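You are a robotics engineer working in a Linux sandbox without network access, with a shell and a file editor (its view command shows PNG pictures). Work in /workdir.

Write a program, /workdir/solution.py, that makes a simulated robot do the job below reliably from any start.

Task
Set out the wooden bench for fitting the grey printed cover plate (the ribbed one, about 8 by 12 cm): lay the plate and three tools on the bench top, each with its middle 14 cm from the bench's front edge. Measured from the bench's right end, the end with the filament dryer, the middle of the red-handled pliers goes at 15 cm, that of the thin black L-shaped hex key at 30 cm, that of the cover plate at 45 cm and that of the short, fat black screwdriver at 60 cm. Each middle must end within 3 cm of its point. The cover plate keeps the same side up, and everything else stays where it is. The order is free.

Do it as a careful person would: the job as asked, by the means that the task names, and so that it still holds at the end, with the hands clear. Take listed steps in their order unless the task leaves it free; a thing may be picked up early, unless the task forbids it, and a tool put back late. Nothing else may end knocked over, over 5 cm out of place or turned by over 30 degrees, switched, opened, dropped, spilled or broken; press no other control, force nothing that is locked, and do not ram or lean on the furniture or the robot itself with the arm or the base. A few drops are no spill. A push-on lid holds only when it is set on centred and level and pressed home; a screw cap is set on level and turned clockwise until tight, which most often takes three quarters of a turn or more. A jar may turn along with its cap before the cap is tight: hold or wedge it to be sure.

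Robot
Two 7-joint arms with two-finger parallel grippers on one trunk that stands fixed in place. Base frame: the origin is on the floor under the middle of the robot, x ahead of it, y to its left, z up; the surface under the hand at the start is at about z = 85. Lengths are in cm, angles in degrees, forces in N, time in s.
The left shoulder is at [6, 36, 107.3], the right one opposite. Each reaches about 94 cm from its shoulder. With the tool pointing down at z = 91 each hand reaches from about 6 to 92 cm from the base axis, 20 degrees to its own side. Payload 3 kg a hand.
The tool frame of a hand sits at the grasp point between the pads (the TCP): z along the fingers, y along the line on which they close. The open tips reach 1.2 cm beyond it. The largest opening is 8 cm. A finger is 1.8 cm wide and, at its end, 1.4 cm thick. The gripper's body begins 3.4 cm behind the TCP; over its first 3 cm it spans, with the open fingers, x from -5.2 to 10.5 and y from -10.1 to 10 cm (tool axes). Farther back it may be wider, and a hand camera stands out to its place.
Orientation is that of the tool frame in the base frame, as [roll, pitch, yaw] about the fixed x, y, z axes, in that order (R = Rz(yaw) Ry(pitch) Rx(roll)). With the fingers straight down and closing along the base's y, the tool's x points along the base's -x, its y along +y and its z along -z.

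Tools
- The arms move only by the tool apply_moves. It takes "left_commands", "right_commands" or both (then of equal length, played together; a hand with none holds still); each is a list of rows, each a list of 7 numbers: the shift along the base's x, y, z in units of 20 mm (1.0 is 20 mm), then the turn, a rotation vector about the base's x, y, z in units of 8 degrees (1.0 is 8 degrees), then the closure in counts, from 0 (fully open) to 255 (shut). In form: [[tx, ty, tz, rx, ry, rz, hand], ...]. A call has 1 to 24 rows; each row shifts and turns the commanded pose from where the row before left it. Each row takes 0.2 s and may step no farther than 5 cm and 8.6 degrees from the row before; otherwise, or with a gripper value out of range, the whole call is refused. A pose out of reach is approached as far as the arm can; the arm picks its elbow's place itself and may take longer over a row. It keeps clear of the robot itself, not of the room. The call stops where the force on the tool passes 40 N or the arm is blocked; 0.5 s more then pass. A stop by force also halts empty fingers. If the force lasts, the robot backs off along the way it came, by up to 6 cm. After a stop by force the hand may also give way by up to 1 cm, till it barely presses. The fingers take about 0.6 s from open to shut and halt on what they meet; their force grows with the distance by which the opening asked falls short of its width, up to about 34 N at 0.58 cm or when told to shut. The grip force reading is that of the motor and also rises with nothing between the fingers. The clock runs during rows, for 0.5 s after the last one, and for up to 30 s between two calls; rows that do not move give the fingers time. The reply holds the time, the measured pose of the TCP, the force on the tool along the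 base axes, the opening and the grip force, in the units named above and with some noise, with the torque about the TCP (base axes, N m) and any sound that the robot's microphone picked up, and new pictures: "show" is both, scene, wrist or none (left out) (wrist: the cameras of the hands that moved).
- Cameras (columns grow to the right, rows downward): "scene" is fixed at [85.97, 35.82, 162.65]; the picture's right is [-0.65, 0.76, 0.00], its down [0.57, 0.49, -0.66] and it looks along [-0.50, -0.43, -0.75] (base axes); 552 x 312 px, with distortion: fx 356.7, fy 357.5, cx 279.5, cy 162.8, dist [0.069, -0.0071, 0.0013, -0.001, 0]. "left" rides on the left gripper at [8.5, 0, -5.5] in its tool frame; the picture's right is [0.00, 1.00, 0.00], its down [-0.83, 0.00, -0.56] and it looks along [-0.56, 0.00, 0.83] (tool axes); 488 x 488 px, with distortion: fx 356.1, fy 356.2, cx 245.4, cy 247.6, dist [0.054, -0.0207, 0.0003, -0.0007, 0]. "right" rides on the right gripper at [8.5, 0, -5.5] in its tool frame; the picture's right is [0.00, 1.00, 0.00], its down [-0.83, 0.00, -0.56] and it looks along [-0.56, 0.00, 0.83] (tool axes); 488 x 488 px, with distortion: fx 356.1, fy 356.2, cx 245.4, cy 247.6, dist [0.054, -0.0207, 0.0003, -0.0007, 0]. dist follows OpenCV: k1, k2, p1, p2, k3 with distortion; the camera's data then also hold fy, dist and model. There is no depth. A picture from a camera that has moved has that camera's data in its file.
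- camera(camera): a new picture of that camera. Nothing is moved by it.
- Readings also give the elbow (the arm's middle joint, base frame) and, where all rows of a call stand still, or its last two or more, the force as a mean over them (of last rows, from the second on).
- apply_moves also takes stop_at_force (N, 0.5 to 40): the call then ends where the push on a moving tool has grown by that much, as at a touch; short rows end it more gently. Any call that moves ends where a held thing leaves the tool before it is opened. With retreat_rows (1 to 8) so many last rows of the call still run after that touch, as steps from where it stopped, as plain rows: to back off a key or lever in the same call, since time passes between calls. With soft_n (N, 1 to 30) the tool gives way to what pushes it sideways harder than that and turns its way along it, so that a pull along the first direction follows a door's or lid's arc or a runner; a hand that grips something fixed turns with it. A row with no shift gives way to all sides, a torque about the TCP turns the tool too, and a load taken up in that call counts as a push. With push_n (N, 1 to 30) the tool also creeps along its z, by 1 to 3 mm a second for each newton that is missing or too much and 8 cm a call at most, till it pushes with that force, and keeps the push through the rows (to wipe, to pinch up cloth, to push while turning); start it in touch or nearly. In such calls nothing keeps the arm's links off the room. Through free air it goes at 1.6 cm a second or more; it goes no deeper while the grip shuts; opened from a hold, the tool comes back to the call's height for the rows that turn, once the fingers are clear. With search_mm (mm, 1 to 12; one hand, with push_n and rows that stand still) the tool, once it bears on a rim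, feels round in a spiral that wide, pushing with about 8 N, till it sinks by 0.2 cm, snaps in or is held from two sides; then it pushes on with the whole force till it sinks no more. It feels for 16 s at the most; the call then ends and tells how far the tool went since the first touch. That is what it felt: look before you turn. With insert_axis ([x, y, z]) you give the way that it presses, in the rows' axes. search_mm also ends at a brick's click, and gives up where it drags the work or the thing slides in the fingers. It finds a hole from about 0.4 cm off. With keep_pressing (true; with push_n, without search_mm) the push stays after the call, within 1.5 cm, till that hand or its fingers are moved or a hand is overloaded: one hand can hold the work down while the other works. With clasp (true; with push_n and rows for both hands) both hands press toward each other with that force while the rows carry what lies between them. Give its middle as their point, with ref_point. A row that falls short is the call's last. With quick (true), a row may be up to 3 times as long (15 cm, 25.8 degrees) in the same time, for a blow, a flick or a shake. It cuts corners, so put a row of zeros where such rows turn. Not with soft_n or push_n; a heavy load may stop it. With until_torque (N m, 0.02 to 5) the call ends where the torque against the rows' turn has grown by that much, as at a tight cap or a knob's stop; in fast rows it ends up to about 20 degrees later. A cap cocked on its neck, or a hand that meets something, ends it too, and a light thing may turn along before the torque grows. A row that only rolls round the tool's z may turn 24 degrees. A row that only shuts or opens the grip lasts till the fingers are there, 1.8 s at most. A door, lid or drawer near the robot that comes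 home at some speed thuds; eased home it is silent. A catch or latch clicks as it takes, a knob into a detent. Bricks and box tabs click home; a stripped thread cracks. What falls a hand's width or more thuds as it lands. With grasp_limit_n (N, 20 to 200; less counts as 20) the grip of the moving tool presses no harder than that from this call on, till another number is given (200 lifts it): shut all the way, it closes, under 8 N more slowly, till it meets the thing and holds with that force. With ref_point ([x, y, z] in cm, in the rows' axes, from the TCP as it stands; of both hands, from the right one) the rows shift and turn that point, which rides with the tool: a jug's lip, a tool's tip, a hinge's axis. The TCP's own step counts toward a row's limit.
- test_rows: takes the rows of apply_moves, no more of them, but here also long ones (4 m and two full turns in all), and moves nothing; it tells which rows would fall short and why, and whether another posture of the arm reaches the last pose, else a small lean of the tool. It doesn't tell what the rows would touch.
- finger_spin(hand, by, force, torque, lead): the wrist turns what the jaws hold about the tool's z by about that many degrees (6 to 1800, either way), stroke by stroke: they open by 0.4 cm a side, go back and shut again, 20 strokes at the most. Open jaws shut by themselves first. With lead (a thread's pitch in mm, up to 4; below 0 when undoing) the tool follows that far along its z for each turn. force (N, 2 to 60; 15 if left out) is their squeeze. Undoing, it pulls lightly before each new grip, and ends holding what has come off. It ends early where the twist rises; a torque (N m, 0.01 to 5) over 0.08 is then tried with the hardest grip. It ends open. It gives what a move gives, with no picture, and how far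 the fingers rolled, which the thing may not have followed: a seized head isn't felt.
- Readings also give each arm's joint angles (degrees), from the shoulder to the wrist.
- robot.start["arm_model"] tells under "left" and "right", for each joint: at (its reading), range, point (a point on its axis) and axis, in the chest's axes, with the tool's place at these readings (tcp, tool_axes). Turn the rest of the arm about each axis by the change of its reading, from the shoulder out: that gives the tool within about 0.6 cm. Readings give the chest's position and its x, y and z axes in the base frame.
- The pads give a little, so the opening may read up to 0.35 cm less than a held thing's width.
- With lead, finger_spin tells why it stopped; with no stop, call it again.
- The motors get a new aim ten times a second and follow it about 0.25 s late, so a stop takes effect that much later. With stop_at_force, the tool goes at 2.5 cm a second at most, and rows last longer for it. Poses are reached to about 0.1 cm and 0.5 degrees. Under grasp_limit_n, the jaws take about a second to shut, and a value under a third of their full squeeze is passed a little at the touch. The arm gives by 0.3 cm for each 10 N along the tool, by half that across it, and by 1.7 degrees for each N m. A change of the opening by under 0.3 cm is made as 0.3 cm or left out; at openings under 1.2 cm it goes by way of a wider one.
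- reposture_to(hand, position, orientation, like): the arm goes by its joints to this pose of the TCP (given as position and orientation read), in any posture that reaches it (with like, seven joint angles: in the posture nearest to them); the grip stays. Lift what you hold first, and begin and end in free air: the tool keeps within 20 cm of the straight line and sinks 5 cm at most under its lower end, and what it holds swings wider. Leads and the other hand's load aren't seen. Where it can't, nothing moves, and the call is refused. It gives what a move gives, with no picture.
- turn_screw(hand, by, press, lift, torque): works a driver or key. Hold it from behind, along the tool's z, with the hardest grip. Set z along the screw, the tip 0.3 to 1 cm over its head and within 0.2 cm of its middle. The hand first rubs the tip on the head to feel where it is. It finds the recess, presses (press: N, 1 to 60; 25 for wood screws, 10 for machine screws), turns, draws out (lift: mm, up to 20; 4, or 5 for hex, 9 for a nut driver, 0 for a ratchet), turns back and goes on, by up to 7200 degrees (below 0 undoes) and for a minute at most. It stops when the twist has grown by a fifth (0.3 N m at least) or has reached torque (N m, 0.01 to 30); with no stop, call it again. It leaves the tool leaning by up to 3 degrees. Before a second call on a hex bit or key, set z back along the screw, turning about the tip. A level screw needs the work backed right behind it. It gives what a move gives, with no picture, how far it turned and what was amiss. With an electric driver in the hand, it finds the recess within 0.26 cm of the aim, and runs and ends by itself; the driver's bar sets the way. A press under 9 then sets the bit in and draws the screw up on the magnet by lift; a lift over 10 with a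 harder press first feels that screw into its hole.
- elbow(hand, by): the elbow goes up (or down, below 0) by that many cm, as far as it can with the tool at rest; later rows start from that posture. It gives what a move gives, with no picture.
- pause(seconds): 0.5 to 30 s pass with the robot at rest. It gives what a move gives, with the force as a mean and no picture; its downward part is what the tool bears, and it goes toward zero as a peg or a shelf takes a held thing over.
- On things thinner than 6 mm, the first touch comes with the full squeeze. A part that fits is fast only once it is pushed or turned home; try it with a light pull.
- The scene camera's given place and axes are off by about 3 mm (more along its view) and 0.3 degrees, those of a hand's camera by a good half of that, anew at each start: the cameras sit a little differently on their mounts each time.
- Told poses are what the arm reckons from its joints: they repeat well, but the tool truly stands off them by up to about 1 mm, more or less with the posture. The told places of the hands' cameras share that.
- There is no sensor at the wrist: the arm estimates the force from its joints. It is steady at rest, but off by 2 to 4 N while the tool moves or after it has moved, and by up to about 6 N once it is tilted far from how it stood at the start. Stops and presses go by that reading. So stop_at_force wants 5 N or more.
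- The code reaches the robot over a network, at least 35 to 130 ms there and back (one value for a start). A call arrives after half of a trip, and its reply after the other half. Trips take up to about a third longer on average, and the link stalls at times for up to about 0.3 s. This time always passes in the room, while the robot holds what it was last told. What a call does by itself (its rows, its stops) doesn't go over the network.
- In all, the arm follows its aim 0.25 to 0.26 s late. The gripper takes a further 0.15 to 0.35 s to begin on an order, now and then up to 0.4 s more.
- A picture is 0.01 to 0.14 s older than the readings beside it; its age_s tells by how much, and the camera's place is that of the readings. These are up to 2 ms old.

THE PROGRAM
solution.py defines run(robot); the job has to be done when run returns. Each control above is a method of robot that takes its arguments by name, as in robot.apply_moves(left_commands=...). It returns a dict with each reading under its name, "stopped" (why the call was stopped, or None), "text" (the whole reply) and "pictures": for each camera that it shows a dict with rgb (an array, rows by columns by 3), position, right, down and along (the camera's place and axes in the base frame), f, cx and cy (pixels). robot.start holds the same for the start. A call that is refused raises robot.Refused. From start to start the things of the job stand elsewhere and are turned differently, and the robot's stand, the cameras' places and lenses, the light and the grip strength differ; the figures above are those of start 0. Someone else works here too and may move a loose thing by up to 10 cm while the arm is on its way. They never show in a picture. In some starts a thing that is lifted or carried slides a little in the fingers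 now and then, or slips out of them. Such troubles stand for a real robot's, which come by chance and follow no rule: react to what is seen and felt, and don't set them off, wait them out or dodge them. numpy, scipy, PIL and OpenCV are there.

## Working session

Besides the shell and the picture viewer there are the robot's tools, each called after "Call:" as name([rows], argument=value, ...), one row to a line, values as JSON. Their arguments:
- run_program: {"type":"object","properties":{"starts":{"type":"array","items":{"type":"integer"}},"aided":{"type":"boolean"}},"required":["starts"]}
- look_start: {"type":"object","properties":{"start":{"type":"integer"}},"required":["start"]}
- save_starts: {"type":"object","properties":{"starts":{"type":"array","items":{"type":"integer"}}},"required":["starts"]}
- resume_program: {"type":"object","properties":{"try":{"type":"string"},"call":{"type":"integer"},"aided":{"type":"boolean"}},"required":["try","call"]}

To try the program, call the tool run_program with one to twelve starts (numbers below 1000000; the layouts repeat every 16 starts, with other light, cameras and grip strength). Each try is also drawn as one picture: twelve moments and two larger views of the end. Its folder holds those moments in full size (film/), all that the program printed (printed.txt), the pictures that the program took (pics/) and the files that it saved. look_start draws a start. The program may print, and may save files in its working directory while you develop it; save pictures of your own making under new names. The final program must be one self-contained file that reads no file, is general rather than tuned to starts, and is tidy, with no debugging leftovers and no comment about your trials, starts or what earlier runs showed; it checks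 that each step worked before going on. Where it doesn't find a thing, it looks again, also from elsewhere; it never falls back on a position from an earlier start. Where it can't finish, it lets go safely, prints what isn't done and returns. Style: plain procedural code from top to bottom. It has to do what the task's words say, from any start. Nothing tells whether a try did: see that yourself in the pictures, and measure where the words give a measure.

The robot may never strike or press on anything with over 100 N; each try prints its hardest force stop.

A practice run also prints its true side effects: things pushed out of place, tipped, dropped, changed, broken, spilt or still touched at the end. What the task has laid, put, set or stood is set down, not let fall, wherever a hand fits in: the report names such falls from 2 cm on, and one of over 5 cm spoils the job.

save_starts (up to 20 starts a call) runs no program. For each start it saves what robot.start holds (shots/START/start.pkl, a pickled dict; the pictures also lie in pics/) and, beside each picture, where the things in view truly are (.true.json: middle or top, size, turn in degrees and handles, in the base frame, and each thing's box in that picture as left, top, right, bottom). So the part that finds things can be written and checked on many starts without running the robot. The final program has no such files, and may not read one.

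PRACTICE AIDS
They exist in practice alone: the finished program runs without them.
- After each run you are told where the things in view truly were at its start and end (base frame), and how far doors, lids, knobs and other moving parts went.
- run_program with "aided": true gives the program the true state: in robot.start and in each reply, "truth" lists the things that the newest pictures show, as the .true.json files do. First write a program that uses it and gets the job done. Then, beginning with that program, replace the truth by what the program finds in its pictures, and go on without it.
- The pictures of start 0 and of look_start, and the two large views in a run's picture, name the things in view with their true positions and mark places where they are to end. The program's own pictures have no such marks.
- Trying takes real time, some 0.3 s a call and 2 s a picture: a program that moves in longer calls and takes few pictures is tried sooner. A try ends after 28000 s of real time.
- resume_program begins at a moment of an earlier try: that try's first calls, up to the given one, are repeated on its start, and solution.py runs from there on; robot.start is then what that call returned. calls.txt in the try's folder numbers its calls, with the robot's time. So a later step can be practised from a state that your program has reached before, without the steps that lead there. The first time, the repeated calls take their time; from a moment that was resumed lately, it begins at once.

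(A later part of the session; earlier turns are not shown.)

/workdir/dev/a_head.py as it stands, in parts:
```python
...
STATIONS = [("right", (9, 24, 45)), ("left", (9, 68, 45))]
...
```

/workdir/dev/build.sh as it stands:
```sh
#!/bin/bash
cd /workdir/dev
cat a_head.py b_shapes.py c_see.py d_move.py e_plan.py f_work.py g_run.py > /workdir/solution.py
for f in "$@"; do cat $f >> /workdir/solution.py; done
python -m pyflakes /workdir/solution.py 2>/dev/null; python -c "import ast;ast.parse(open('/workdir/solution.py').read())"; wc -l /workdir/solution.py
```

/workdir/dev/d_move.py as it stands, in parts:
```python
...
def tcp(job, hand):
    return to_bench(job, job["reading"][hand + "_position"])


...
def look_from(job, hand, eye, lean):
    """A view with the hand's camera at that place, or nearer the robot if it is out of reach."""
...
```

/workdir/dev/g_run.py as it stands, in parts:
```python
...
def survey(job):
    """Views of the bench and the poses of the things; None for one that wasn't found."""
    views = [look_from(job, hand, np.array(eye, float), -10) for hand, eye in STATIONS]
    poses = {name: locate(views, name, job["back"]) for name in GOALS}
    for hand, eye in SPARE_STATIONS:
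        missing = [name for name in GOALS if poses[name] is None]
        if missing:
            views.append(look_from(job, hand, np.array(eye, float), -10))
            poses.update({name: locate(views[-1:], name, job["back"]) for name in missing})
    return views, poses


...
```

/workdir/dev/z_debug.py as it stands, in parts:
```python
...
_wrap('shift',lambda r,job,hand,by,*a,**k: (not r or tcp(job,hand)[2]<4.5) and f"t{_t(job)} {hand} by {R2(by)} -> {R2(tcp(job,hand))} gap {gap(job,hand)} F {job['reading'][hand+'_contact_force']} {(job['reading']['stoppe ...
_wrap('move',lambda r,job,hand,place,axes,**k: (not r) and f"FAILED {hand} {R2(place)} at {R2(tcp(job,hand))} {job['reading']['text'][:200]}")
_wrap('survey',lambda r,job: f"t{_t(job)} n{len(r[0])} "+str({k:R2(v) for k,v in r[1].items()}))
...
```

```bash
cd /workdir/dev; cat c_see.py
```

```text
# ---------------------------------------------------------------- reading pictures

def ramp(value, zero, one):
    return np.clip((value - zero) / (one - zero), 0, 1).astype(np.float32)


def blurred(image, sigma):
    return cv2.GaussianBlur(np.float32(image), (0, 0), sigma)


def disc(radius):
    return cv2.getStructuringElement(cv2.MORPH_ELLIPSE, (2 * int(round(radius)) + 1,) * 2)


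def colour_maps(rgb, seen, fingers):
    """How surely each pixel has each colour, judged against the wood and the grey fingers."""
    smooth = blurred(rgb, 0.7) + 5
    warmth = np.log(smooth[..., 0] / smooth[..., 2])
    redness = np.log(smooth[..., 0] / smooth[..., 1])
    neutral = np.percentile(warmth[fingers & (smooth.max(2) < 245)], 25)
    brown = seen & (warmth > neutral + 0.35) & (np.abs(redness / 0.4 - warmth) < 0.55 * warmth)
    if brown.mean() < 0.02:
        brown = seen
    warmth = (warmth - neutral) / max(np.median(warmth[brown]) - neutral, 0.35)
    redness -= np.median(redness[brown])
    grey = ramp(warmth, 0.75, 0.5)
    red = ramp(redness, 0.2, 0.4)
    wood = (1 - grey) * (1 - red) * ramp(warmth, 1.8, 1.5) * ramp(redness, -0.3, -0.2) * seen
    weight = wood + 1e-4
    shade = smooth[..., 1] * blurred(weight, 15) / blurred(weight * smooth[..., 1], 15)
    black = grey * ramp(shade, 1.25, 0.95)
    dark = np.maximum(black, ramp(shade, 0.75, 0.5))
    wood *= 1 - dark
    return {"grey": grey, "red": red, "black": black, "dark": dark,
            "wood": wood * ~speckled(smooth[..., 1], shade, wood)}


def speckled(brightness, shade, wood):
    """Where something has the colour of the wood but not its streaky grain, as cork does."""
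    inner = cv2.erode(np.uint8(wood > 0.5), disc(5)) > 0
    if not inner.any():
        return inner
    speckle = cv2.cornerMinEigenVal(blurred(np.sqrt(brightness), 0.9), 5)
    rough = inner & (speckle > 4 * np.median(speckle[inner]))
    share = blurred(rough, 4) / (blurred(inner, 4) + 0.05)
    patches = np.uint8((share > 0.6) & (blurred(shade, 2) > 0.85))
    return cv2.dilate(cv2.morphologyEx(patches, cv2.MORPH_OPEN, disc(9)), disc(2)) > 0


def make_view(picture, gap, bench):
    """A hand camera's picture, straightened and sorted into colours, in the bench frame."""
    lens = np.array([[picture["f"], 0, picture["cx"]],
                     [0, picture["fy"], picture["cy"]], [0, 0, 1]])
    distortion = np.array(picture["dist"], float)
    rgb = cv2.undistort(np.uint8(picture["rgb"]), lens, distortion)
    inside = cv2.undistort(np.ones(rgb.shape[:2], np.float32), lens, distortion) > 0.99
    rows, columns = np.indices(inside.shape)
    fingers = (((rows - lens[1, 2]) / lens[1, 1] > 0.23)
               & (np.abs(columns - lens[0, 2]) / lens[0, 0] > (gap / 2 - 0.35) / 11))
    seen = cv2.erode(np.uint8(inside & ~fingers), disc(2)) > 0
    axes = turned([picture["right"], picture["down"], picture["along"]], -bench["yaw"])
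    view = colour_maps(rgb, seen, inside & fingers)
    view["seen"] = np.float32(seen)
    view["eye"] = turned(np.array(picture["position"]) - bench["origin"], -bench["yaw"])
    view["projection"] = lens @ axes
    return view


def pixels(view, points):
    image = (points - view["eye"]) @ view["projection"].T
    return np.clip(image[..., :2] / np.maximum(image[..., 2:], 0.3), -9000, 9000)


def from_above(view, image, height, us=MAP_U, vs=MAP_V):
    """An image of the view, redrawn as a map of the level plane at that height."""
    u, v = np.meshgrid(us, vs, indexing="ij")
    at = np.float32(pixels(view, np.dstack([u, v, np.full_like(u, height)])))
    return cv2.remap(np.float32(image), at[..., 0], at[..., 1], cv2.INTER_LINEAR)


def fill(image, points, value):
    """Paint the convex hull of points (column, row)."""
    cv2.fillConvexPoly(image, cv2.convexHull(np.int32(np.round(points * 16))), value, shift=4)


def silhouettes(name, pose, size, place):
    """A thing drawn as one mask for each of its colours; place maps points to pixels."""
    labels, colours = np.zeros(size, np.uint8), []
    for colour, points in parts(name, pose):
        if colour not in colours:
            colours.append(colour)
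        fill(labels, place(points), colours.index(colour) + 1)
    return {colour: labels == i + 1 for i, colour in enumerate(colours)}


def in_picture(view, name, pose):
    return silhouettes(name, pose, view["seen"].shape, lambda points: pixels(view, points))


def grown(masks, radius):
    return cv2.dilate(np.uint8(sum(masks.values())), disc(radius)) > 0


def templates(name, yaw, spread):
    """A thing from above, as weights on map cells for each colour and for the rim around it."""
    cells, fine = 2 * int(11 / CELL) + 1, CELL / 3
    masks = silhouettes(name, np.array([0, 0, yaw, spread]), (3 * cells,) * 2,
                        lambda points: points[:, 1::-1] / fine + 3 * cells // 2)
    area = sum(mask.sum() for mask in masks.values()) / 9
    weights = {colour: cv2.resize(np.float32(mask), (cells,) * 2, interpolation=cv2.INTER_AREA)
               for colour, mask in masks.items()}
    body = {colour: weight > 0.4 for colour, weight in weights.items()}
    rim = grown(body, 1.25 / CELL) & ~grown(body, 0.5 / CELL)
    return {"not wood": np.float32(rim / -rim.sum()),
            **{colour: weight / area for colour, weight in weights.items()}}


def rough_pose(view, name, vs, back):
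    """The pose on a stretch of the bench at which a thing's outline fits best."""
    us = MAP_U[MAP_U < back + 8]
    shape = parts(name, np.zeros(4))
    height = max(points[:, 2].max() for _, points in shape) / 2
    images = {colour: cv2.dilate(view[colour], disc(1)) * view["seen"] for colour, _ in shape}
    images["not wood"] = view["seen"] - view["wood"]
    maps = {colour: from_above(view, image, height, us, vs) for colour, image in images.items()}
    possible = np.outer((us > 2) & (us < back), vs > 2)
    best, best_pose = -np.inf, None
    for spread in (0, 14, 28) if name == "pliers" else (0,):
        for yaw in range(0, 180 if name == "cover plate" else 360, 4 if name == "hex key" else 6):
            score = sum(cv2.filter2D(maps[colour], -1, weights, borderType=cv2.BORDER_CONSTANT)
                        for colour, weights in templates(name, yaw, spread).items())
            i, j = np.unravel_index(np.where(possible, score, -1).argmax(), score.shape)
            if score[i, j] > best:
                best, best_pose = score[i, j], np.array([us[i], vs[j], yaw, spread], float)
    return best_pose


def fitted_pose(view, name, pose):
    """The pose near a given one at which the thing best covers its colours."""
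    votes = {colour: (2 * view[colour] - 1) * view["seen"] for colour, _ in parts(name, pose)}
    steps = np.diag([0.5, 0.5, 5.0, 6.0])[:4 if name == "pliers" else 3]

    def misfit(change):
        masks = in_picture(view, name, pose + change @ steps)
        return -sum(votes[colour][mask].sum() for colour, mask in masks.items())

    simplex = np.vstack([np.zeros(len(steps)), np.eye(len(steps))])
    for size in (1.0, -0.5):
        options = {"initial_simplex": size * simplex, "xatol": 0.05, "fatol": 5, "maxfev": 150}
        pose = pose + minimize(misfit, simplex[0], method="Nelder-Mead", options=options).x @ steps
    return pose


def match(view, name, pose):
    """From 0 to 1: how well a thing has its colours and wood around it; how much of it shows."""
    masks = in_picture(view, name, pose)
    seen = view["seen"] > 0
    pixels_per_cm = 350 / np.linalg.norm(view["eye"] - [pose[0], pose[1], 0])
    rim = grown(masks, 1.1 * pixels_per_cm) & ~grown(masks, 0.35 * pixels_per_cm) & seen
    inside = np.concatenate([cv2.dilate(view[colour], disc(1))[mask & seen]
                             for colour, mask in masks.items()])
    if len(inside) < 50 or not rim.any():
        return 0.0, 0.0
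    at = np.float32(pixels(view, np.vstack([points for _, points in parts(name, pose)])))
    shown = cv2.remap(view["seen"], at[:, :1], at[:, 1:], cv2.INTER_NEAREST).mean()
    return inside.mean() + view["wood"][rim].mean() - 1, shown


def locate(views, name, back, near=None):
    """A thing's pose in the view that shows it best, or None; near narrows the search."""
    best, best_pose = GOOD_MATCH, None
    for view in views:
        middle, reach = (view["eye"][1], 42) if near is None else (near[1], 24)
        vs = MAP_V[np.abs(MAP_V - middle) < reach]
        pose = fitted_pose(view, name, rough_pose(view, name, vs, back))
        fit, shown = match(view, name, pose)
        if fit - 0.4 * (1 - shown) > best:
            best, best_pose = fit - 0.4 * (1 - shown), pose
    return best_pose


def bench_corner(view):
    """The bench's front right corner and its yaw in the view's frame, or None."""
    us, vs = (np.arange(-45, 45, CELL) + view["eye"][axis] for axis in (0, 1))
    seen = from_above(view, view["seen"], 0, us, vs) > 0.99
    wood = np.uint8(seen & (from_above(view, view["wood"], 0, us, vs) > 0.5))
    wood = cv2.morphologyEx(cv2.morphologyEx(wood, cv2.MORPH_CLOSE, disc(2)),
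                            cv2.MORPH_OPEN, disc(4))
    count, labels, stats, _ = cv2.connectedComponentsWithStats(wood)
    if count < 2:
        return None
    top = labels == 1 + stats[1:, cv2.CC_STAT_AREA].argmax()
    front = [(us[i] - CELL / 2, vs[j]) for j, i in enumerate(top.argmax(0))
             if i > 6 and seen[i - 6, j]]
    end = [(us[i], vs[j] - CELL / 2) for i, j in enumerate(top.argmax(1))
           if j > 6 and seen[i, j - 6]]
    if not front or not end:
        return None
    fits = []
    for yaw in np.arange(-25, 25, 0.2):
        edges = turned(front, -yaw)[:, 0], turned(end, -yaw)[:, 1]
        corner = [np.median(edge) for edge in edges]
        lengths = [CELL * ramp(np.abs(edge - at), 0.8, 0).sum() for edge, at in zip(edges, corner)]
        fits.append((sum(lengths), min(lengths), yaw, corner))
    _, shorter, yaw, corner = max(fits)
    return (turned(corner + [0], yaw), yaw) if shorter > 12 else None


def back_line(view):
    """How far from the front edge the dryer's wide black console begins, or None."""
    us, vs = MAP_U[MAP_U > 5], MAP_V[MAP_V > 2]
    dark = np.uint8(from_above(view, view["dark"] * view["seen"], 0, us, vs) > 0.5)
    dark = cv2.morphologyEx(dark, cv2.MORPH_CLOSE, disc(3))
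    filled = cv2.boxFilter(np.float32(dark), -1, (int(18 / CELL), int(4 / CELL)), anchor=(0, 0),
                           borderType=cv2.BORDER_CONSTANT)
    rows = np.flatnonzero((filled > 0.85).any(1))
    return us[rows[0]] if len(rows) else None


def clearance_map(views, name, pose):
    """For each cell of the bench top, the distance to anything but the named thing."""
    bare = taken = np.zeros((len(MAP_U), len(MAP_V)), bool)
    for view in views:
        shown = view["seen"] * ~grown(in_picture(view, name, pose), 6)
        bare = bare | (from_above(view, shown * view["wood"], 0) > 0.5)
        taken = taken | (from_above(view, shown * (1 - view["wood"]), 0) > 0.5)
    _, labels, stats, _ = cv2.connectedComponentsWithStats(np.uint8(taken & ~bare))
    clutter = (labels > 0) & (stats[labels, cv2.CC_STAT_AREA] * CELL ** 2 > 3)
    return cv2.distanceTransform(np.uint8(~clutter), cv2.DIST_L2, 5) * CELL
```

View /workdir/runs/009_start3/film.png

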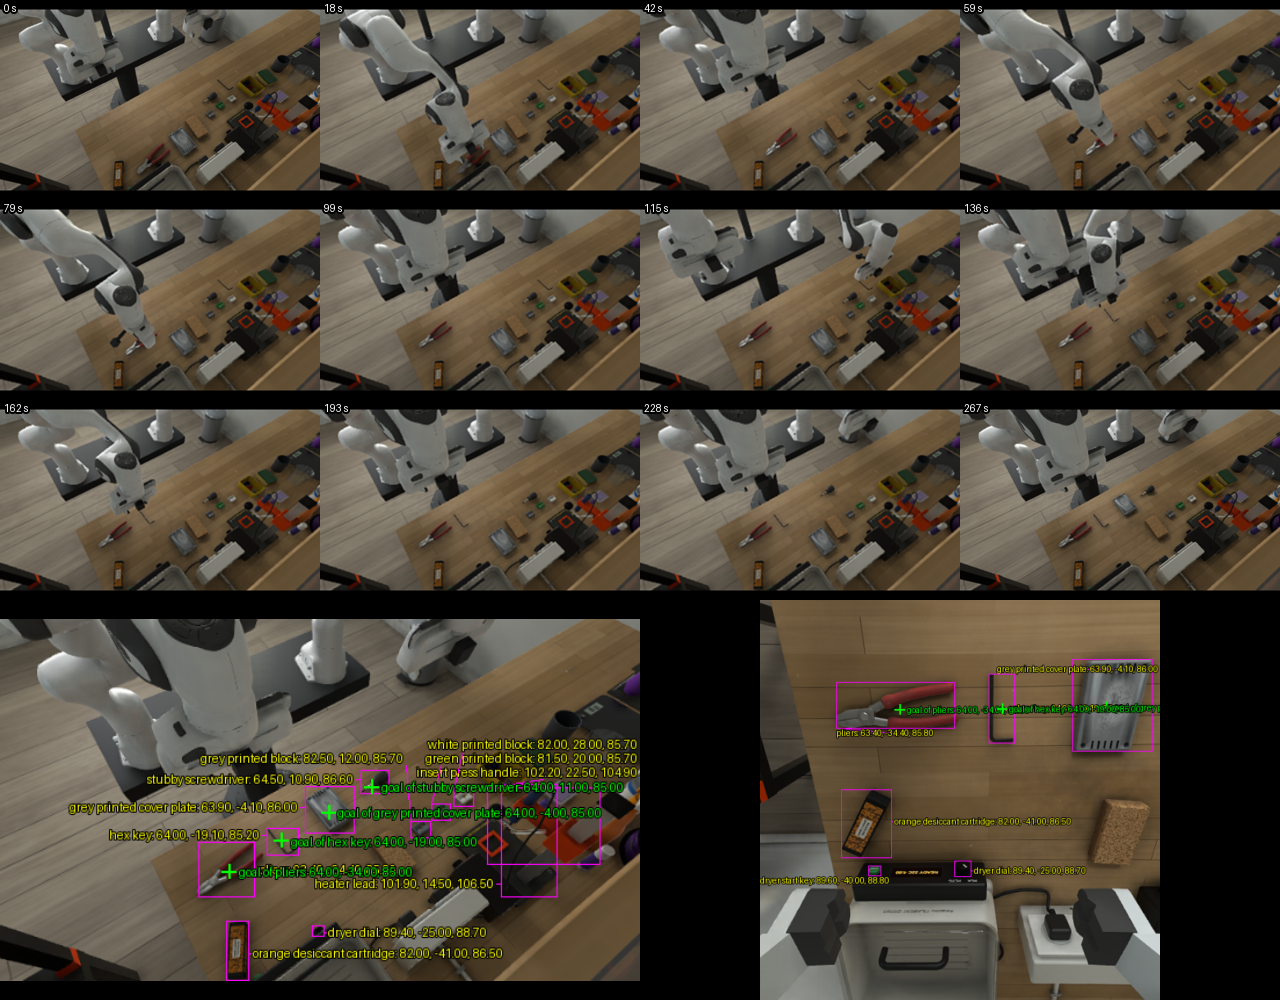

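```bash
cd /workdir; cat runs/009_start3/calls.txt | sed -n 25,60p | cut -c1-220; cat runs/009_start3/printed.txt
```

```text
25 34.5 s apply_moves
26 34.6 s camera
27 41.5 s apply_moves
28 43.1 s apply_moves
29 43.2 s camera
30 47.5 s apply_moves
31 48.5 s apply_moves
32 48.6 s camera
33 49.9 s apply_moves
34 50.0 s camera
35 51.7 s apply_moves
36 53.3 s apply_moves
37 54.9 s apply_moves
38 55.9 s apply_moves
39 56.7 s apply_moves
40 58.6 s apply_moves
41 60.0 s apply_moves
42 63.2 s apply_moves
43 63.2 s camera
44 65.6 s apply_moves
45 65.7 s camera
46 73.0 s apply_moves
47 74.7 s apply_moves
48 74.7 s camera
49 79.2 s apply_moves
50 80.2 s apply_moves
51 80.2 s camera
52 81.5 s apply_moves
53 81.6 s camera
54 83.3 s apply_moves
55 85.1 s apply_moves
56 86.8 s apply_moves
57 87.8 s apply_moves
58 89.7 s apply_moves
59 91.4 s apply_moves
60 92.6 s apply_moves
Attempt 2 at the pliers: it slipped or was held up on the way.
Attempt 2 at the hex key: it slipped or was held up on the way.
Done: the pliers was last seen 0.4 cm from its point.
Done: the hex key was last seen 0.2 cm from its point.
Done: the screwdriver was last seen 0.5 cm from its point.
Done: the cover plate was last seen 0.3 cm from its point.
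```

```bash
cd /workdir/dev; python - <<'E'
import re
s=open('g_run.py').read()
s=s.replace('''    views = [look_from(job, hand, np.array(eye, float), -10) for hand, eye in STATIONS]
''','''    lower_hand_first = sorted(STATIONS, key=lambda station: tcp(job, station[0])[2])
    views = [look_from(job, hand, np.array(eye, float), -10) for hand, eye in lower_hand_first]
''')
open('g_run.py','w').write(s)
s=open('z_debug.py').read()
s=s.replace("{job['reading']['text'][:200]}","{job['reading']['stopped']} ... {job['reading']['text'][-300:]!r}")
open('z_debug.py','w').write(s)
E
./build.sh z_debug.py
cat > /workdir/sm.py <<'E'
import sys,glob,re
for d in sorted(sum([glob.glob(f'/workdir/runs/{a}*') for a in sys.argv[1:]],[])):
    print('#####',d.split('/')[-1])
    try: L=open(d+'/log.txt').read().split('\n')
    except Exception as e: print(e); continue
    for l in L:
        if re.search(r'work_on|FAILED|find_bench|real |best_hook|best_press|best_grip',l) or ('stopped' in l and 'changed by as much' not in l) or ('survey' in l and (' n2 ' not in l or 'None' in l)):
            print(l[:200])
        elif '[match]' in l and ' h45 ' not in l and float(re.search(r'fit ([-\d.]+)',l).group(1))<0.75: print(l)
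        elif 'overlap' in l and not l.endswith('0.00'): print(l)
E
```

```text
827 /workdir/solution.py
```

Call:
run_program(starts=[0,1,5,7,8,4])

```text
start 0: the program ran to its end; ended at 194 s after 127 calls; force stops 0; side effects: none; picture: runs/010_start0/film.png
truly, at the start (base frame, cm): pliers middle [60.1, -18.7, 85.8], turned -82.0 degrees; finishing bench top top [58.0, 46.0, 85.0], turned -90.0 degrees; grey printed cover plate middle [58.3, -3.2, 86.0], turned 0.0 degrees; stubby screwdriver middle [53.5, 23.7, 86.6], turned -90.0 degrees; hex key middle [38.2, 28.8, 85.2], turned 0.0 degrees; brass insert of the green block middle [61.5, 25.0, 86.6], slid to 0.0 (shut 0.0, open 0.6); green printed block middle [61.5, 25.0, 85.7], turned -90.0 degrees; brass insert of the white block middle [62.0, 33.0, 86.6], slid to 0.0 (shut 0.0, open 0.6); brass insert of the grey block middle [62.5, 17.0, 86.6], slid to 0.0 (shut 0.0, open 0.6); white printed block middle [62.0, 33.0, 85.7], turned -90.0 degrees; grey printed block middle [62.5, 17.0, 85.7], turned -90.0 degrees; insert press handle middle [82.2, 27.4, 104.9], slid to -0.0 (shut 0.0, open 6.0); heater lead middle [81.9, 19.5, 106.5]; support scrap middle [59.5, 47.3, 86.0], turned -97.0 degrees; yellow scrap tray middle [62.5, 46.5, 87.0], turned 0.0 degrees; sanding block middle [64.0, 6.0, 86.5], turned -5.0 degrees
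truly, at the end (base frame, cm): pliers middle [43.0, -28.9, 85.8], turned -81.0 degrees; finishing bench top top [58.0, 46.0, 85.0], turned -90.0 degrees; grey printed cover plate middle [43.6, 1.3, 86.0], turned 0.0 degrees; stubby screwdriver middle [43.7, 16.4, 86.6], turned -89.0 degrees; hex key middle [43.7, -13.8, 85.2], turned 1.0 degrees; brass insert of the green block middle [61.5, 25.0, 86.6], slid to 0.0 (shut 0.0, open 0.6); heater lead middle [81.9, 19.5, 106.5]; green printed block middle [61.5, 25.0, 85.7], turned -90.0 degrees; insert press handle middle [82.2, 27.4, 104.9], slid to -0.0 (shut 0.0, open 6.0); brass insert of the grey block middle [62.5, 17.0, 86.6], slid to 0.0 (shut 0.0, open 0.6); brass insert of the white block middle [62.0, 33.0, 86.6], slid to 0.0 (shut 0.0, open 0.6); grey printed block middle [62.5, 17.0, 85.7], turned -90.0 degrees; dryer dial middle [69.4, -20.0, 88.7], turned to -35.0 degrees (shut -35.0, open 35.0); white printed block middle [62.0, 33.0, 85.7], turned -90.0 degrees; orange desiccant cartridge middle [62.0, -36.0, 86.5], turned -30.0 degrees; dryer start key middle [69.6, -35.0, 88.8], slid to -0.0 (shut 0.0, open 0.3)
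truly, parts that move: brass insert of the green block slides from 0 (shut) to 6 (open) mm: 0 at the start, 0 to 0 on the way, 0 at the end; brass insert of the white block slides from 0 (shut) to 6 (open) mm: 0 at the start, 0 to 0 on the way, 0 at the end; brass insert of the grey block slides from 0 (shut) to 6 (open) mm: 0 at the start, 0 to 0 on the way, 0 at the end; insert press handle slides from 0 (shut) to 60 (open) mm: -0 at the start, -0 to -0 on the way, -0 at the end; dryer dial turns from -35 (shut) to 35 (open) degrees: -35 at the start, -35 to -35 on the way, -35 at the end; dryer start key slides from 0 (shut) to 3 (open) mm: -0 at the start, -0 to -0 on the way, -0 at the end; dryer lid turns from 0 (shut) to 100 (open) degrees: -0 at the start, -0 to -0 on the way, -0 at the end; insert press switch turns from -35 (shut) to 35 (open) degrees: -35 at the start, -35 to -35 on the way, -35 at the end
Attempt 1 at the hex key: it slipped or was held up on the way.
Done: the pliers was last seen 0.2 cm from its point.
Done: the hex key was last seen 0.2 cm from its point.
Done: the screwdriver was last seen 0.3 cm from its point.
Done: the cover plate was last seen 0.4 cm from its point.

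start 1: the program ran to its end; ended at 232 s after 144 calls; force stops 0; side effects: none; picture: runs/010_start1/film.png
truly, at the start (base frame, cm): pliers middle [74.4, -25.0, 85.8], turned -82.0 degrees; finishing bench top top [73.0, 41.0, 85.0], turned -90.0 degrees; grey printed cover plate middle [80.9, -9.2, 86.0], turned 0.0 degrees; stubby screwdriver middle [66.0, 19.1, 86.6], turned -90.0 degrees; hex key middle [62.2, 33.7, 85.2], turned 0.0 degrees; orange desiccant cartridge middle [77.0, -41.0, 86.5], turned -30.0 degrees; dryer start key middle [84.6, -40.0, 88.8], slid to -0.0 (shut 0.0, open 0.3); dryer dial middle [84.4, -25.0, 88.7], turned to -35.0 degrees (shut -35.0, open 35.0); brass insert of the green block middle [76.5, 20.0, 86.6], slid to 0.0 (shut 0.0, open 0.6); green printed block middle [76.5, 20.0, 85.7], turned -90.0 degrees; brass insert of the grey block middle [77.5, 12.0, 86.6], slid to 0.0 (shut 0.0, open 0.6); brass insert of the white block middle [77.0, 28.0, 86.6], slid to 0.0 (shut 0.0, open 0.6); grey printed block middle [77.5, 12.0, 85.7], turned -90.0 degrees; white printed block middle [77.0, 28.0, 85.7], turned -90.0 degrees; sanding block middle [79.0, 1.0, 86.5], turned -5.0 degrees; support scrap middle [74.5, 42.3, 86.0], turned -97.0 degrees
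truly, at the end (base frame, cm): pliers middle [58.0, -34.0, 85.8], turned -81.0 degrees; finishing bench top top [73.0, 41.0, 85.0], turned -90.0 degrees; grey printed cover plate middle [58.8, -3.9, 86.0], turned 0.0 degrees; stubby screwdriver middle [58.8, 11.3, 86.6], turned -90.0 degrees; hex key middle [58.8, -19.1, 85.2], turned 5.0 degrees; brass insert of the green block middle [76.5, 20.0, 86.6], slid to 0.0 (shut 0.0, open 0.6); heater lead middle [96.9, 14.5, 106.5]; green printed block middle [76.5, 20.0, 85.7], turned -90.0 degrees; insert press handle middle [97.2, 22.4, 104.9], slid to -0.0 (shut 0.0, open 6.0); brass insert of the grey block middle [77.5, 12.0, 86.6], slid to 0.0 (shut 0.0, open 0.6); brass insert of the white block middle [77.0, 28.0, 86.6], slid to 0.0 (shut 0.0, open 0.6); grey printed block middle [77.5, 12.0, 85.7], turned -90.0 degrees; dryer dial middle [84.4, -25.0, 88.7], turned to -35.0 degrees (shut -35.0, open 35.0); white printed block middle [77.0, 28.0, 85.7], turned -90.0 degrees; orange desiccant cartridge middle [77.0, -41.0, 86.5], turned -30.0 degrees; dryer start key middle [84.6, -40.0, 88.8], slid to -0.0 (shut 0.0, open 0.3)
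truly, parts that move: dryer start key slides from 0 (shut) to 3 (open) mm: -0 at the start, -0 to -0 on the way, -0 at the end; dryer dial turns from -35 (shut) to 35 (open) degrees: -35 at the start, -35 to -35 on the way, -35 at the end; brass insert of the green block slides from 0 (shut) to 6 (open) mm: 0 at the start, 0 to 0 on the way, 0 at the end; brass insert of the grey block slides from 0 (shut) to 6 (open) mm: 0 at the start, 0 to 0 on the way, 0 at the end; brass insert of the white block slides from 0 (shut) to 6 (open) mm: 0 at the start, 0 to 0 on the way, 0 at the end; insert press handle slides from 0 (shut) to 60 (open) mm: -0 at the start, -0 to -0 on the way, -0 at the end; dryer lid turns from 0 (shut) to 100 (open) degrees: -0 at the start, -0 to -0 on the way, -0 at the end; insert press switch turns from -35 (shut) to 35 (open) degrees: -35 at the start, -35 to -35 on the way, -35 at the end
Attempt 1 at the hex key: it slipped or was held up on the way.
The hex key is no longer where it was seen.
Attempt 2 at the hex key: the approach was broken off.
Done: the pliers was last seen 0.3 cm from its point.
Done: the hex key was last seen 0.3 cm from its point.
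Done: the screwdriver was last seen 0.2 cm from its point.
Done: the cover plate was last seen 0.3 cm from its point.

start 5: the program ran to its end; ended at 174 s after 107 calls; force stops 0; side effects: none; picture: runs/010_start5/film.png
truly, at the start (base frame, cm): pliers middle [79.5, -21.3, 85.8], turned -82.0 degrees; finishing bench top top [73.0, 46.0, 85.0], turned -90.0 degrees; grey printed cover plate middle [71.7, -3.2, 86.0], turned 0.0 degrees; stubby screwdriver middle [70.0, 22.3, 86.6], turned -90.0 degrees; hex key middle [55.0, 29.2, 85.2], turned 0.0 degrees; brass insert of the green block middle [76.5, 25.0, 86.6], slid to 0.0 (shut 0.0, open 0.6); green printed block middle [76.5, 25.0, 85.7], turned -90.0 degrees; orange desiccant cartridge middle [77.0, -36.0, 86.5], turned -30.0 degrees; brass insert of the white block middle [77.0, 33.0, 86.6], slid to 0.0 (shut 0.0, open 0.6); brass insert of the grey block middle [77.5, 17.0, 86.6], slid to 0.0 (shut 0.0, open 0.6); white printed block middle [77.0, 33.0, 85.7], turned -90.0 degrees; grey printed block middle [77.5, 17.0, 85.7], turned -90.0 degrees; dryer dial middle [84.4, -20.0, 88.7], turned to -35.0 degrees (shut -35.0, open 35.0); dryer start key middle [84.6, -35.0, 88.8], slid to -0.0 (shut 0.0, open 0.3); support scrap middle [74.5, 47.3, 86.0], turned -97.0 degrees; sanding block middle [79.0, 6.0, 86.5], turned -5.0 degrees
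truly, at the end (base frame, cm): pliers middle [58.5, -29.4, 85.8], turned -81.0 degrees; finishing bench top top [73.0, 46.0, 85.0], turned -90.0 degrees; grey printed cover plate middle [59.2, 0.8, 86.0], turned 0.0 degrees; stubby screwdriver middle [59.4, 15.7, 86.6], turned -90.0 degrees; hex key middle [59.6, -14.2, 85.2], turned 0.0 degrees; heater lead middle [96.9, 19.5, 106.5]; brass insert of the green block middle [76.5, 25.0, 86.6], slid to 0.0 (shut 0.0, open 0.6); insert press handle middle [97.2, 27.4, 104.9], slid to -0.0 (shut 0.0, open 6.0); green printed block middle [76.5, 25.0, 85.7], turned -90.0 degrees; brass insert of the grey block middle [77.5, 17.0, 86.6], slid to 0.0 (shut 0.0, open 0.6); brass insert of the white block middle [77.0, 33.0, 86.6], slid to 0.0 (shut 0.0, open 0.6); grey printed block middle [77.5, 17.0, 85.7], turned -90.0 degrees; dryer dial middle [84.4, -20.0, 88.7], turned to -35.0 degrees (shut -35.0, open 35.0); white printed block middle [77.0, 33.0, 85.7], turned -90.0 degrees; orange desiccant cartridge middle [77.0, -36.0, 86.5], turned -30.0 degrees; dryer start key middle [84.6, -35.0, 88.8], slid to -0.0 (shut 0.0, open 0.3)
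truly, parts that move: brass insert of the green block slides from 0 (shut) to 6 (open) mm: 0 at the start, 0 to 0 on the way, 0 at the end; brass insert of the white block slides from 0 (shut) to 6 (open) mm: 0 at the start, 0 to 0 on the way, 0 at the end; brass insert of the grey block slides from 0 (shut) to 6 (open) mm: 0 at the start, 0 to 0 on the way, 0 at the end; dryer dial turns from -35 (shut) to 35 (open) degrees: -35 at the start, -35 to -35 on the way, -35 at the end; dryer start key slides from 0 (shut) to 3 (open) mm: -0 at the start, -0 to -0 on the way, -0 at the end; insert press handle slides from 0 (shut) to 60 (open) mm: -0 at the start, -0 to -0 on the way, -0 at the end; dryer lid turns from 0 (shut) to 100 (open) degrees: -0 at the start, -0 to -0 on the way, -0 at the end; insert press switch turns from -35 (shut) to 35 (open) degrees: -35 at the start, -35 to -35 on the way, -35 at the end
Done: the pliers was last seen 0.3 cm from its point.
Done: the hex key was last seen 0.4 cm from its point.
Done: the screwdriver was last seen 0.2 cm from its point.
Done: the cover plate was last seen 0.3 cm from its point.

start 7: the program ran to its end; ended at 202 s after 128 calls; force stops 0; side effects: none; picture: runs/010_start7/film.png
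truly, at the start (base frame, cm): pliers middle [79.3, -31.3, 85.8], turned -82.0 degrees; finishing bench top top [73.0, 36.0, 85.0], turned -90.0 degrees; grey printed cover plate middle [71.7, -15.4, 86.0], turned 0.0 degrees; stubby screwdriver middle [67.8, 13.6, 86.6], turned -90.0 degrees; hex key middle [58.0, 22.8, 85.2], turned 0.0 degrees; brass insert of the green block middle [76.5, 15.0, 86.6], slid to 0.0 (shut 0.0, open 0.6); brass insert of the grey block middle [77.5, 7.0, 86.6], slid to 0.0 (shut 0.0, open 0.6); green printed block middle [76.5, 15.0, 85.7], turned -90.0 degrees; grey printed block middle [77.5, 7.0, 85.7], turned -90.0 degrees; brass insert of the white block middle [77.0, 23.0, 86.6], slid to 0.0 (shut 0.0, open 0.6); white printed block middle [77.0, 23.0, 85.7], turned -90.0 degrees; sanding block middle [79.0, -4.0, 86.5], turned -5.0 degrees; heater lead middle [96.9, 9.5, 106.5]; insert press handle middle [97.2, 17.5, 104.9], slid to -0.0 (shut 0.0, open 6.0); orange desiccant cartridge middle [77.0, -46.0, 86.5], turned -30.0 degrees; insert press switch middle [90.2, 6.8, 87.3], turned to -35.0 degrees (shut -35.0, open 35.0)
truly, at the end (base frame, cm): pliers middle [57.8, -39.0, 85.8], turned -81.0 degrees; finishing bench top top [73.0, 36.0, 85.0], turned -90.0 degrees; grey printed cover plate middle [58.9, -9.1, 86.0], turned 0.0 degrees; stubby screwdriver middle [58.8, 6.6, 86.6], turned -88.0 degrees; hex key middle [58.6, -24.1, 85.2], turned -1.0 degrees; brass insert of the green block middle [76.5, 15.0, 86.6], slid to 0.0 (shut 0.0, open 0.6); heater lead middle [96.9, 9.5, 106.5]; green printed block middle [76.5, 15.0, 85.7], turned -90.0 degrees; brass insert of the grey block middle [77.5, 7.0, 86.6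], slid to 0.0 (shut 0.0, open 0.6); insert press handle middle [97.2, 17.5, 104.9], slid to -0.0 (shut 0.0, open 6.0); brass insert of the white block middle [77.0, 23.0, 86.6], slid to 0.0 (shut 0.0, open 0.6); grey printed block middle [77.5, 7.0, 85.7], turned -90.0 degrees; white printed block middle [77.0, 23.0, 85.7], turned -90.0 degrees; dryer dial middle [84.4, -30.0, 88.7], turned to -35.0 degrees (shut -35.0, open 35.0); orange desiccant cartridge middle [77.0, -46.0, 86.5], turned -30.0 degrees; dryer start key middle [84.6, -45.0, 88.8], slid to -0.0 (shut 0.0, open 0.3)
truly, parts that move: brass insert of the green block slides from 0 (shut) to 6 (open) mm: 0 at the start, 0 to 0 on the way, 0 at the end; brass insert of the grey block slides from 0 (shut) to 6 (open) mm: 0 at the start, 0 to 0 on the way, 0 at the end; brass insert of the white block slides from 0 (shut) to 6 (open) mm: 0 at the start, 0 to 0 on the way, 0 at the end; insert press handle slides from 0 (shut) to 60 (open) mm: -0 at the start, -0 to -0 on the way, -0 at the end; insert press switch turns from -35 (shut) to 35 (open) degrees: -35 at the start, -35 to -35 on the way, -35 at the end; dryer dial turns from -35 (shut) to 35 (open) degrees: -35 at the start, -35 to -35 on the way, -35 at the end; dryer start key slides from 0 (shut) to 3 (open) mm: -0 at the start, -0 to -0 on the way, -0 at the end; dryer lid turns from 0 (shut) to 100 (open) degrees: -0 at the start, -0 to -0 on the way, -0 at the end
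Done: the pliers was last seen 0.3 cm from its point.
Done: the hex key was last seen 0.3 cm from its point.
Done: the screwdriver was last seen 0.5 cm from its point.
Done: the cover plate was last seen 0.2 cm from its point.

start 8: the program ran to its end; ended at 183 s after 110 calls; force stops 0; side effects: none; picture: runs/010_start8/film.png
truly, at the start (base frame, cm): pliers middle [76.9, -21.7, 85.8], turned -82.0 degrees; finishing bench top top [78.0, 46.0, 85.0], turned -90.0 degrees; grey printed cover plate middle [85.6, -3.9, 86.0], turned 0.0 degrees; stubby screwdriver middle [74.4, 6.6, 86.6], turned -90.0 degrees; hex key middle [70.4, 26.1, 85.2], turned 0.0 degrees; orange desiccant cartridge middle [82.0, -36.0, 86.5], turned -30.0 degrees; dryer dial middle [89.4, -20.0, 88.7], turned to -35.0 degrees (shut -35.0, open 35.0); dryer start key middle [89.6, -35.0, 88.8], slid to -0.0 (shut 0.0, open 0.3); brass insert of the green block middle [81.5, 25.0, 86.6], slid to 0.0 (shut 0.0, open 0.6); green printed block middle [81.5, 25.0, 85.7], turned -90.0 degrees; brass insert of the grey block middle [82.5, 17.0, 86.6], slid to 0.0 (shut 0.0, open 0.6); grey printed block middle [82.5, 17.0, 85.7], turned -90.0 degrees; brass insert of the white block middle [82.0, 33.0, 86.6], slid to 0.0 (shut 0.0, open 0.6); white printed block middle [82.0, 33.0, 85.7], turned -90.0 degrees; sanding block middle [84.0, 6.0, 86.5], turned -5.0 degrees
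truly, at the end (base frame, cm): pliers middle [63.0, -28.9, 85.8], turned -79.0 degrees; finishing bench top top [78.0, 46.0, 85.0], turned -90.0 degrees; grey printed cover plate middle [63.7, 1.0, 86.0], turned 0.0 degrees; stubby screwdriver middle [63.9, 16.6, 86.6], turned -90.0 degrees; hex key middle [63.5, -13.5, 85.2], turned 0.0 degrees; brass insert of the green block middle [81.5, 25.0, 86.6], slid to 0.0 (shut 0.0, open 0.6); heater lead middle [101.9, 19.5, 106.5]; green printed block middle [81.5, 25.0, 85.7], turned -90.0 degrees; insert press handle middle [102.2, 27.4, 104.9], slid to -0.0 (shut 0.0, open 6.0); brass insert of the grey block middle [82.5, 17.0, 86.6], slid to 0.0 (shut 0.0, open 0.6); brass insert of the white block middle [82.0, 33.0, 86.6], slid to 0.0 (shut 0.0, open 0.6); grey printed block middle [82.5, 17.0, 85.7], turned -90.0 degrees; white printed block middle [82.0, 33.0, 85.7], turned -90.0 degrees; dryer dial middle [89.4, -20.0, 88.7], turned to -35.0 degrees (shut -35.0, open 35.0); orange desiccant cartridge middle [82.0, -36.0, 86.5], turned -30.0 degrees; dryer start key middle [89.6, -35.0, 88.8], slid to -0.0 (shut 0.0, open 0.3)
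truly, parts that move: dryer dial turns from -35 (shut) to 35 (open) degrees: -35 at the start, -35 to -35 on the way, -35 at the end; dryer start key slides from 0 (shut) to 3 (open) mm: -0 at the start, -0 to -0 on the way, -0 at the end; brass insert of the green block slides from 0 (shut) to 6 (open) mm: 0 at the start, 0 to 0 on the way, 0 at the end; brass insert of the grey block slides from 0 (shut) to 6 (open) mm: 0 at the start, 0 to 0 on the way, 0 at the end; brass insert of the white block slides from 0 (shut) to 6 (open) mm: 0 at the start, 0 to 0 on the way, 0 at the end; insert press handle slides from 0 (shut) to 60 (open) mm: -0 at the start, -0 to -0 on the way, -0 at the end; dryer lid turns from 0 (shut) to 100 (open) degrees: -0 at the start, -0 to -0 on the way, -0 at the end; insert press switch turns from -35 (shut) to 35 (open) degrees: -35 at the start, -35 to -35 on the way, -35 at the end
Done: the pliers was last seen 0.1 cm from its point.
Done: the hex key was last seen 0.6 cm from its point.
Done: the screwdriver was last seen 0.8 cm from its point.
Done: the cover plate was last seen 0.3 cm from its point.

start 4: the program ran to its end; ended at 290 s after 185 calls; force stops 0; side effects: none; picture: runs/010_start4/film.png
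truly, at the start (base frame, cm): pliers middle [61.5, -21.7, 85.8], turned -82.0 degrees; finishing bench top top [58.0, 46.0, 85.0], turned -90.0 degrees; grey printed cover plate middle [61.7, -6.1, 86.0], turned 0.0 degrees; stubby screwdriver middle [55.4, 20.7, 86.6], turned -90.0 degrees; hex key middle [50.8, 35.8, 85.2], turned 0.0 degrees; brass insert of the green block middle [61.5, 25.0, 86.6], slid to 0.0 (shut 0.0, open 0.6); green printed block middle [61.5, 25.0, 85.7], turned -90.0 degrees; brass insert of the white block middle [62.0, 33.0, 86.6], slid to 0.0 (shut 0.0, open 0.6); white printed block middle [62.0, 33.0, 85.7], turned -90.0 degrees; brass insert of the grey block middle [62.5, 17.0, 86.6], slid to 0.0 (shut 0.0, open 0.6); grey printed block middle [62.5, 17.0, 85.7], turned -90.0 degrees; dryer dial middle [69.4, -20.0, 88.7], turned to -35.0 degrees (shut -35.0, open 35.0); support scrap middle [59.5, 47.3, 86.0], turned -97.0 degrees; yellow scrap tray middle [62.5, 46.5, 87.0], turned 0.0 degrees; support scrap middle [62.5, 46.5, 86.0], turned -88.0 degrees; green filament offcut middle [70.0, 39.0, 85.1], turned -30.0 degrees
truly, at the end (base frame, cm): pliers middle [43.7, -29.5, 85.8], turned -81.0 degrees; finishing bench top top [58.0, 46.0, 85.0], turned -90.0 degrees; grey printed cover plate middle [44.1, 1.1, 86.0], turned 0.0 degrees; stubby screwdriver middle [44.4, 16.8, 86.6], turned -96.0 degrees; hex key middle [44.0, -13.8, 85.2], turned -3.0 degrees; heater lead middle [81.9, 19.5, 106.5]; brass insert of the green block middle [61.5, 25.0, 86.6], slid to 0.0 (shut 0.0, open 0.6); insert press handle middle [82.2, 27.4, 104.9], slid to -0.0 (shut 0.0, open 6.0); green printed block middle [61.5, 25.0, 85.7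], turned -90.0 degrees; brass insert of the grey block middle [62.5, 17.0, 86.6], slid to 0.0 (shut 0.0, open 0.6); brass insert of the white block middle [62.0, 33.0, 86.6], slid to 0.0 (shut 0.0, open 0.6); dryer dial middle [69.4, -20.0, 88.7], turned to -35.0 degrees (shut -35.0, open 35.0); grey printed block middle [62.5, 17.0, 85.7], turned -90.0 degrees; white printed block middle [62.0, 33.0, 85.7], turned -90.0 degrees; orange desiccant cartridge middle [62.0, -36.0, 86.5], turned -30.0 degrees; dryer start key middle [69.6, -35.0, 88.8], slid to -0.0 (shut 0.0, open 0.3)
truly, parts that move: brass insert of the green block slides from 0 (shut) to 6 (open) mm: 0 at the start, 0 to 0 on the way, 0 at the end; brass insert of the white block slides from 0 (shut) to 6 (open) mm: 0 at the start, 0 to 0 on the way, 0 at the end; brass insert of the grey block slides from 0 (shut) to 6 (open) mm: 0 at the start, 0 to 0 on the way, 0 at the end; dryer dial turns from -35 (shut) to 35 (open) degrees: -35 at the start, -35 to -35 on the way, -35 at the end; insert press handle slides from 0 (shut) to 60 (open) mm: -0 at the start, -0 to -0 on the way, -0 at the end; dryer start key slides from 0 (shut) to 3 (open) mm: -0 at the start, -0 to -0 on the way, -0 at the end; dryer lid turns from 0 (shut) to 100 (open) degrees: -0 at the start, -0 to -0 on the way, -0 at the end; insert press switch turns from -35 (shut) to 35 (open) degrees: -35 at the start, -35 to -35 on the way, -35 at the end
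Attempt 1 at the hex key: it slipped or was held up on the way.
The screwdriver is no longer where it was seen.
Attempt 1 at the screwdriver: the approach was broken off.
The screwdriver is no longer where it was seen.
Attempt 2 at the screwdriver: the approach was broken off.
The screwdriver is no longer where it was seen.
Attempt 3 at the screwdriver: the approach was broken off.
Done: the pliers was last seen 0.6 cm from its point.
Done: the hex key was last seen 0.3 cm from its point.
Done: the screwdriver was last seen 0.9 cm from its point.
Done: the cover plate was last seen 0.2 cm from its point.
```

```bash
cd /workdir; python sm.py 010
```

```text
##### 010_start0
  [find_bench] {'origin': array([ 29.665, -43.935,  85.   ]), 'yaw': np.float64(-1.7763568394002505e-13)} back 40.5
  [best_grip] right pliers None 
  [best_hook] right spot [0.17, 2.72, 1.8] yaw 81 lean 20 open 8.0 clear 5.95 room 3.3
  [work_on] ==== right pliers: None
  [best_grip] right pliers spot [0.6, 0.0, 1.4] yaw -180 lean 0 open 7.2 clear 10.55 room 5.5
  [work_on] ==== right pliers: None
  [best_grip] left hex key spot [1.0, -1.55, 1.08] yaw -0 lean 0 open 3.0 clear 10.00 room 25.9
  [shift] t85.5 left by [5.58, -42.64, 0.0] -> [11.81, 52.96, 2.61] gap 0.0 F [0.1, 0.9, 0.2] stopped in row 10 (left hand): the held thing left the tool; the commanded pose is now the
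  [work_on] ==== left hex key: it slipped or was held up on the way
  [best_grip] right hex key spot [1.0, -1.55, 1.08] yaw 0 lean 0 open 3.0 clear 10.75 room 24.0
  [work_on] ==== right hex key: None
  [best_grip] left screwdriver spot [-2.5, 0.0, 1.7] yaw -360 lean 0 open 5.2 clear 2.50 room 6.7
  [work_on] ==== left screwdriver: None
  [best_press] right spot [0.0, 0.0, 3.41] yaw 0 lean 15 open 3.8
  [work_on] ==== right cover plate: None
real 226s
##### 010_start1
  [find_bench] {'origin': array([ 44.845, -48.975,  85.   ]), 'yaw': np.float64(-1.7763568394002505e-13)} back 40.0
  [best_grip] right pliers None 
  [best_hook] right spot [0.17, 2.72, 1.8] yaw 81 lean 20 open 8.0 clear 6.00 room 3.9
  [work_on] ==== right pliers: None
  [best_grip] right pliers spot [0.6, 0.0, 1.4] yaw -180 lean 0 open 7.2 clear 11.00 room 5.7
  [work_on] ==== right pliers: None
  [best_grip] left hex key spot [1.0, -1.55, 1.08] yaw 0 lean 0 open 3.0 clear 5.95 room 16.5
  [shift] t90.2 left by [-4.26, 0.0, 0.0] -> [13.93, 81.09, 2.74] gap 0.0 F [-0.3, -2.2, -0.4] stopped in row 3 (left hand): the held thing left the tool; the commanded pose is now the 
  [work_on] ==== left hex key: it slipped or was held up on the way
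  [best_grip] left hex key spot [1.0, -1.55, 1.08] yaw -0 lean 0 open 3.0 clear 6.54 room 18.1
  [match] #22 h11 hex key [26.16, 88.76, 22.04, 0.0] fit 0.00 shown 0.00
  [work_on] ==== left hex key: the approach was broken off
  [best_grip] left hex key spot [1.0, -1.55, 1.08] yaw 0 lean 0 open 3.0 clear 1.90 room 10.6
  [work_on] ==== left hex key: None
  [best_grip] left screwdriver spot [-2.5, 0.0, 1.7] yaw -360 lean 0 open 5.2 clear 4.75 room 8.8
  [match] #32 h11 screwdriver [21.11, 67.74, 269.23, 0.0] fit 0.73 shown 1.00
  [work_on] ==== left screwdriver: None
  [best_press] right spot [0.0, 0.0, 3.41] yaw 0 lean 15 open 3.8
  [work_on] ==== right cover plate: None
real 260s
##### 010_start4
  [find_bench] {'origin': array([ 30.385, -43.835,  85.   ]), 'yaw': np.float64(-1.7763568394002505e-13)} back 40.0
  [best_grip] right pliers None 
  [best_hook] right spot [0.17, 2.72, 1.8] yaw 81 lean 20 open 8.0 clear 5.00 room 1.8
  [work_on] ==== right pliers: None
  [best_grip] right pliers spot [0.6, 0.0, 1.4] yaw -180 lean 0 open 7.2 clear 9.25 room 5.1
  [work_on] ==== right pliers: None
  [best_grip] left hex key spot [1.0, -1.55, 1.08] yaw -0 lean 0 open 3.0 clear 6.44 room 13.0
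  [shift] t88.9 left by [0.0, -49.86, 0.0] -> [15.02, 60.2, 2.68] gap 0.0 F [1.0, 2.6, -0.1] stopped in row 10 (left hand): the held thing left the tool; the commanded pose is now the
  [work_on] ==== left hex key: it slipped or was held up on the way
  [best_grip] left hex key spot [1.0, -1.55, 1.08] yaw -360 lean 0 open 3.0 clear 8.50 room 19.9
  [work_on] ==== left hex key: None
  [best_grip] left screwdriver spot [-2.5, 0.0, 1.7] yaw -360 lean 0 open 5.2 clear 0.75 room 4.6
  [work_on] ==== left screwdriver: the approach was broken off
  [best_grip] left screwdriver spot [-2.0, 0.0, 1.7] yaw -360 lean 0 open 5.2 clear 0.70 room 4.5
  [work_on] ==== left screwdriver: the approach was broken off
  [best_grip] left screwdriver spot [-2.5, 0.0, 1.7] yaw -360 lean 0 open 4.6 clear 0.75 room 4.5
  [work_on] ==== left screwdriver: the approach was broken off
  [best_grip] left screwdriver spot [-2.0, 0.0, 1.7] yaw -360 lean 0 open 5.2 clear 0.70 room 4.6
  [work_on] ==== left screwdriver: None
  [best_grip] left screwdriver spot [-2.5, 0.0, 1.7] yaw -360 lean 0 open 5.2 clear 11.04 room 14.5
  [work_on] ==== left screwdriver: None
  [best_press] right spot [0.0, 0.0, 3.41] yaw 1 lean 15 open 3.8
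  [work_on] ==== right cover plate: None
real 321s
##### 010_start5
  [find_bench] {'origin': array([ 45.195, -44.245,  85.   ]), 'yaw': np.float64(-1.7763568394002505e-13)} back 40.25
  [best_grip] right pliers None 
  [best_hook] right spot [0.17, 2.72, 1.8] yaw 81 lean 28 open 8.0 clear 1.75 room 0.0
  [work_on] ==== right pliers: None
  [best_grip] right pliers spot [0.6, 0.0, 1.4] yaw -180 lean 0 open 7.2 clear 9.75 room 5.5
  [work_on] ==== right pliers: None
  [best_grip] left hex key spot [1.0, -1.55, 1.08] yaw 0 lean 0 open 3.0 clear 10.75 room 24.6
  [work_on] ==== left hex key: None
  [best_grip] left screwdriver spot [-2.5, 0.0, 1.7] yaw -360 lean 0 open 5.2 clear 1.25 room 5.7
  [work_on] ==== left screwdriver: None
  [best_press] right spot [0.0, 0.0, 3.41] yaw 0 lean 15 open 3.8
  [work_on] ==== right cover plate: None
real 196s
##### 010_start7
  [find_bench] {'origin': array([ 44.64101477, -54.13088278,  85.        ]), 'yaw': np.float64(-1.7763568394002505e-13)} back 41.0
  [best_grip] right pliers None 
  [best_hook] right spot [0.17, 2.74, 1.8] yaw 81 lean 28 open 8.0 clear 2.00 room 0.4
  [match] #7 h7 pliers [35.25, 22.62, 281.0, 1.13] fit 0.71 shown 0.86
  [work_on] ==== right pliers: None
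  [best_grip] right pliers spot [0.6, 0.0, 1.4] yaw -180 lean 0 open 7.2 clear 10.05 room 5.5
  [work_on] ==== right pliers: None
  [best_grip] left hex key spot [1.0, -1.55, 1.08] yaw 0 lean 0 open 3.0 clear 7.14 room 21.2
  [work_on] ==== left hex key: None
  [best_grip] right hex key spot [1.0, -1.55, 1.08] yaw -0 lean 0 open 3.0 clear 5.50 room 20.9
  [work_on] ==== right hex key: None
  [best_grip] left screwdriver spot [-2.5, 0.0, 1.7] yaw -360 lean 0 open 5.2 clear 3.25 room 7.6
  [work_on] ==== left screwdriver: None
  [best_press] right spot [0.0, 0.0, 3.41] yaw 0 lean 15 open 3.8
  [work_on] ==== right cover plate: None
real 218s
##### 010_start8
  [find_bench] {'origin': array([ 49.805, -43.605,  85.   ]), 'yaw': np.float64(-1.7763568394002505e-13)} back 40.25
  [best_grip] right pliers spot [0.6, 0.0, 1.4] yaw -180 lean 0 open 7.2 clear 8.00 room 2.2
  [best_hook] right spot [0.17, 2.72, 1.8] yaw 81 lean 20 open 8.0 clear 5.50 room 6.5
  [work_on] ==== right pliers: None
  [best_grip] right pliers spot [0.6, 0.0, 1.4] yaw -180 lean 0 open 7.2 clear 9.30 room 6.0
  [work_on] ==== right pliers: None
  [best_grip] left hex key spot [1.0, -1.55, 1.08] yaw -0 lean 0 open 3.0 clear 7.75 room 13.2
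  [work_on] ==== left hex key: None
  [best_grip] left screwdriver spot [-2.5, 0.0, 1.7] yaw -360 lean 0 open 5.2 clear 1.05 room 5.3
  [match] #22 h11 screwdriver [24.56, 50.0, 269.87, 0.0] fit 0.73 shown 1.00
  [work_on] ==== left screwdriver: None
  [best_press] right spot [0.0, 0.0, 3.5] yaw -0 lean 22 open 3.8
  [work_on] ==== right cover plate: None
real 195s
```

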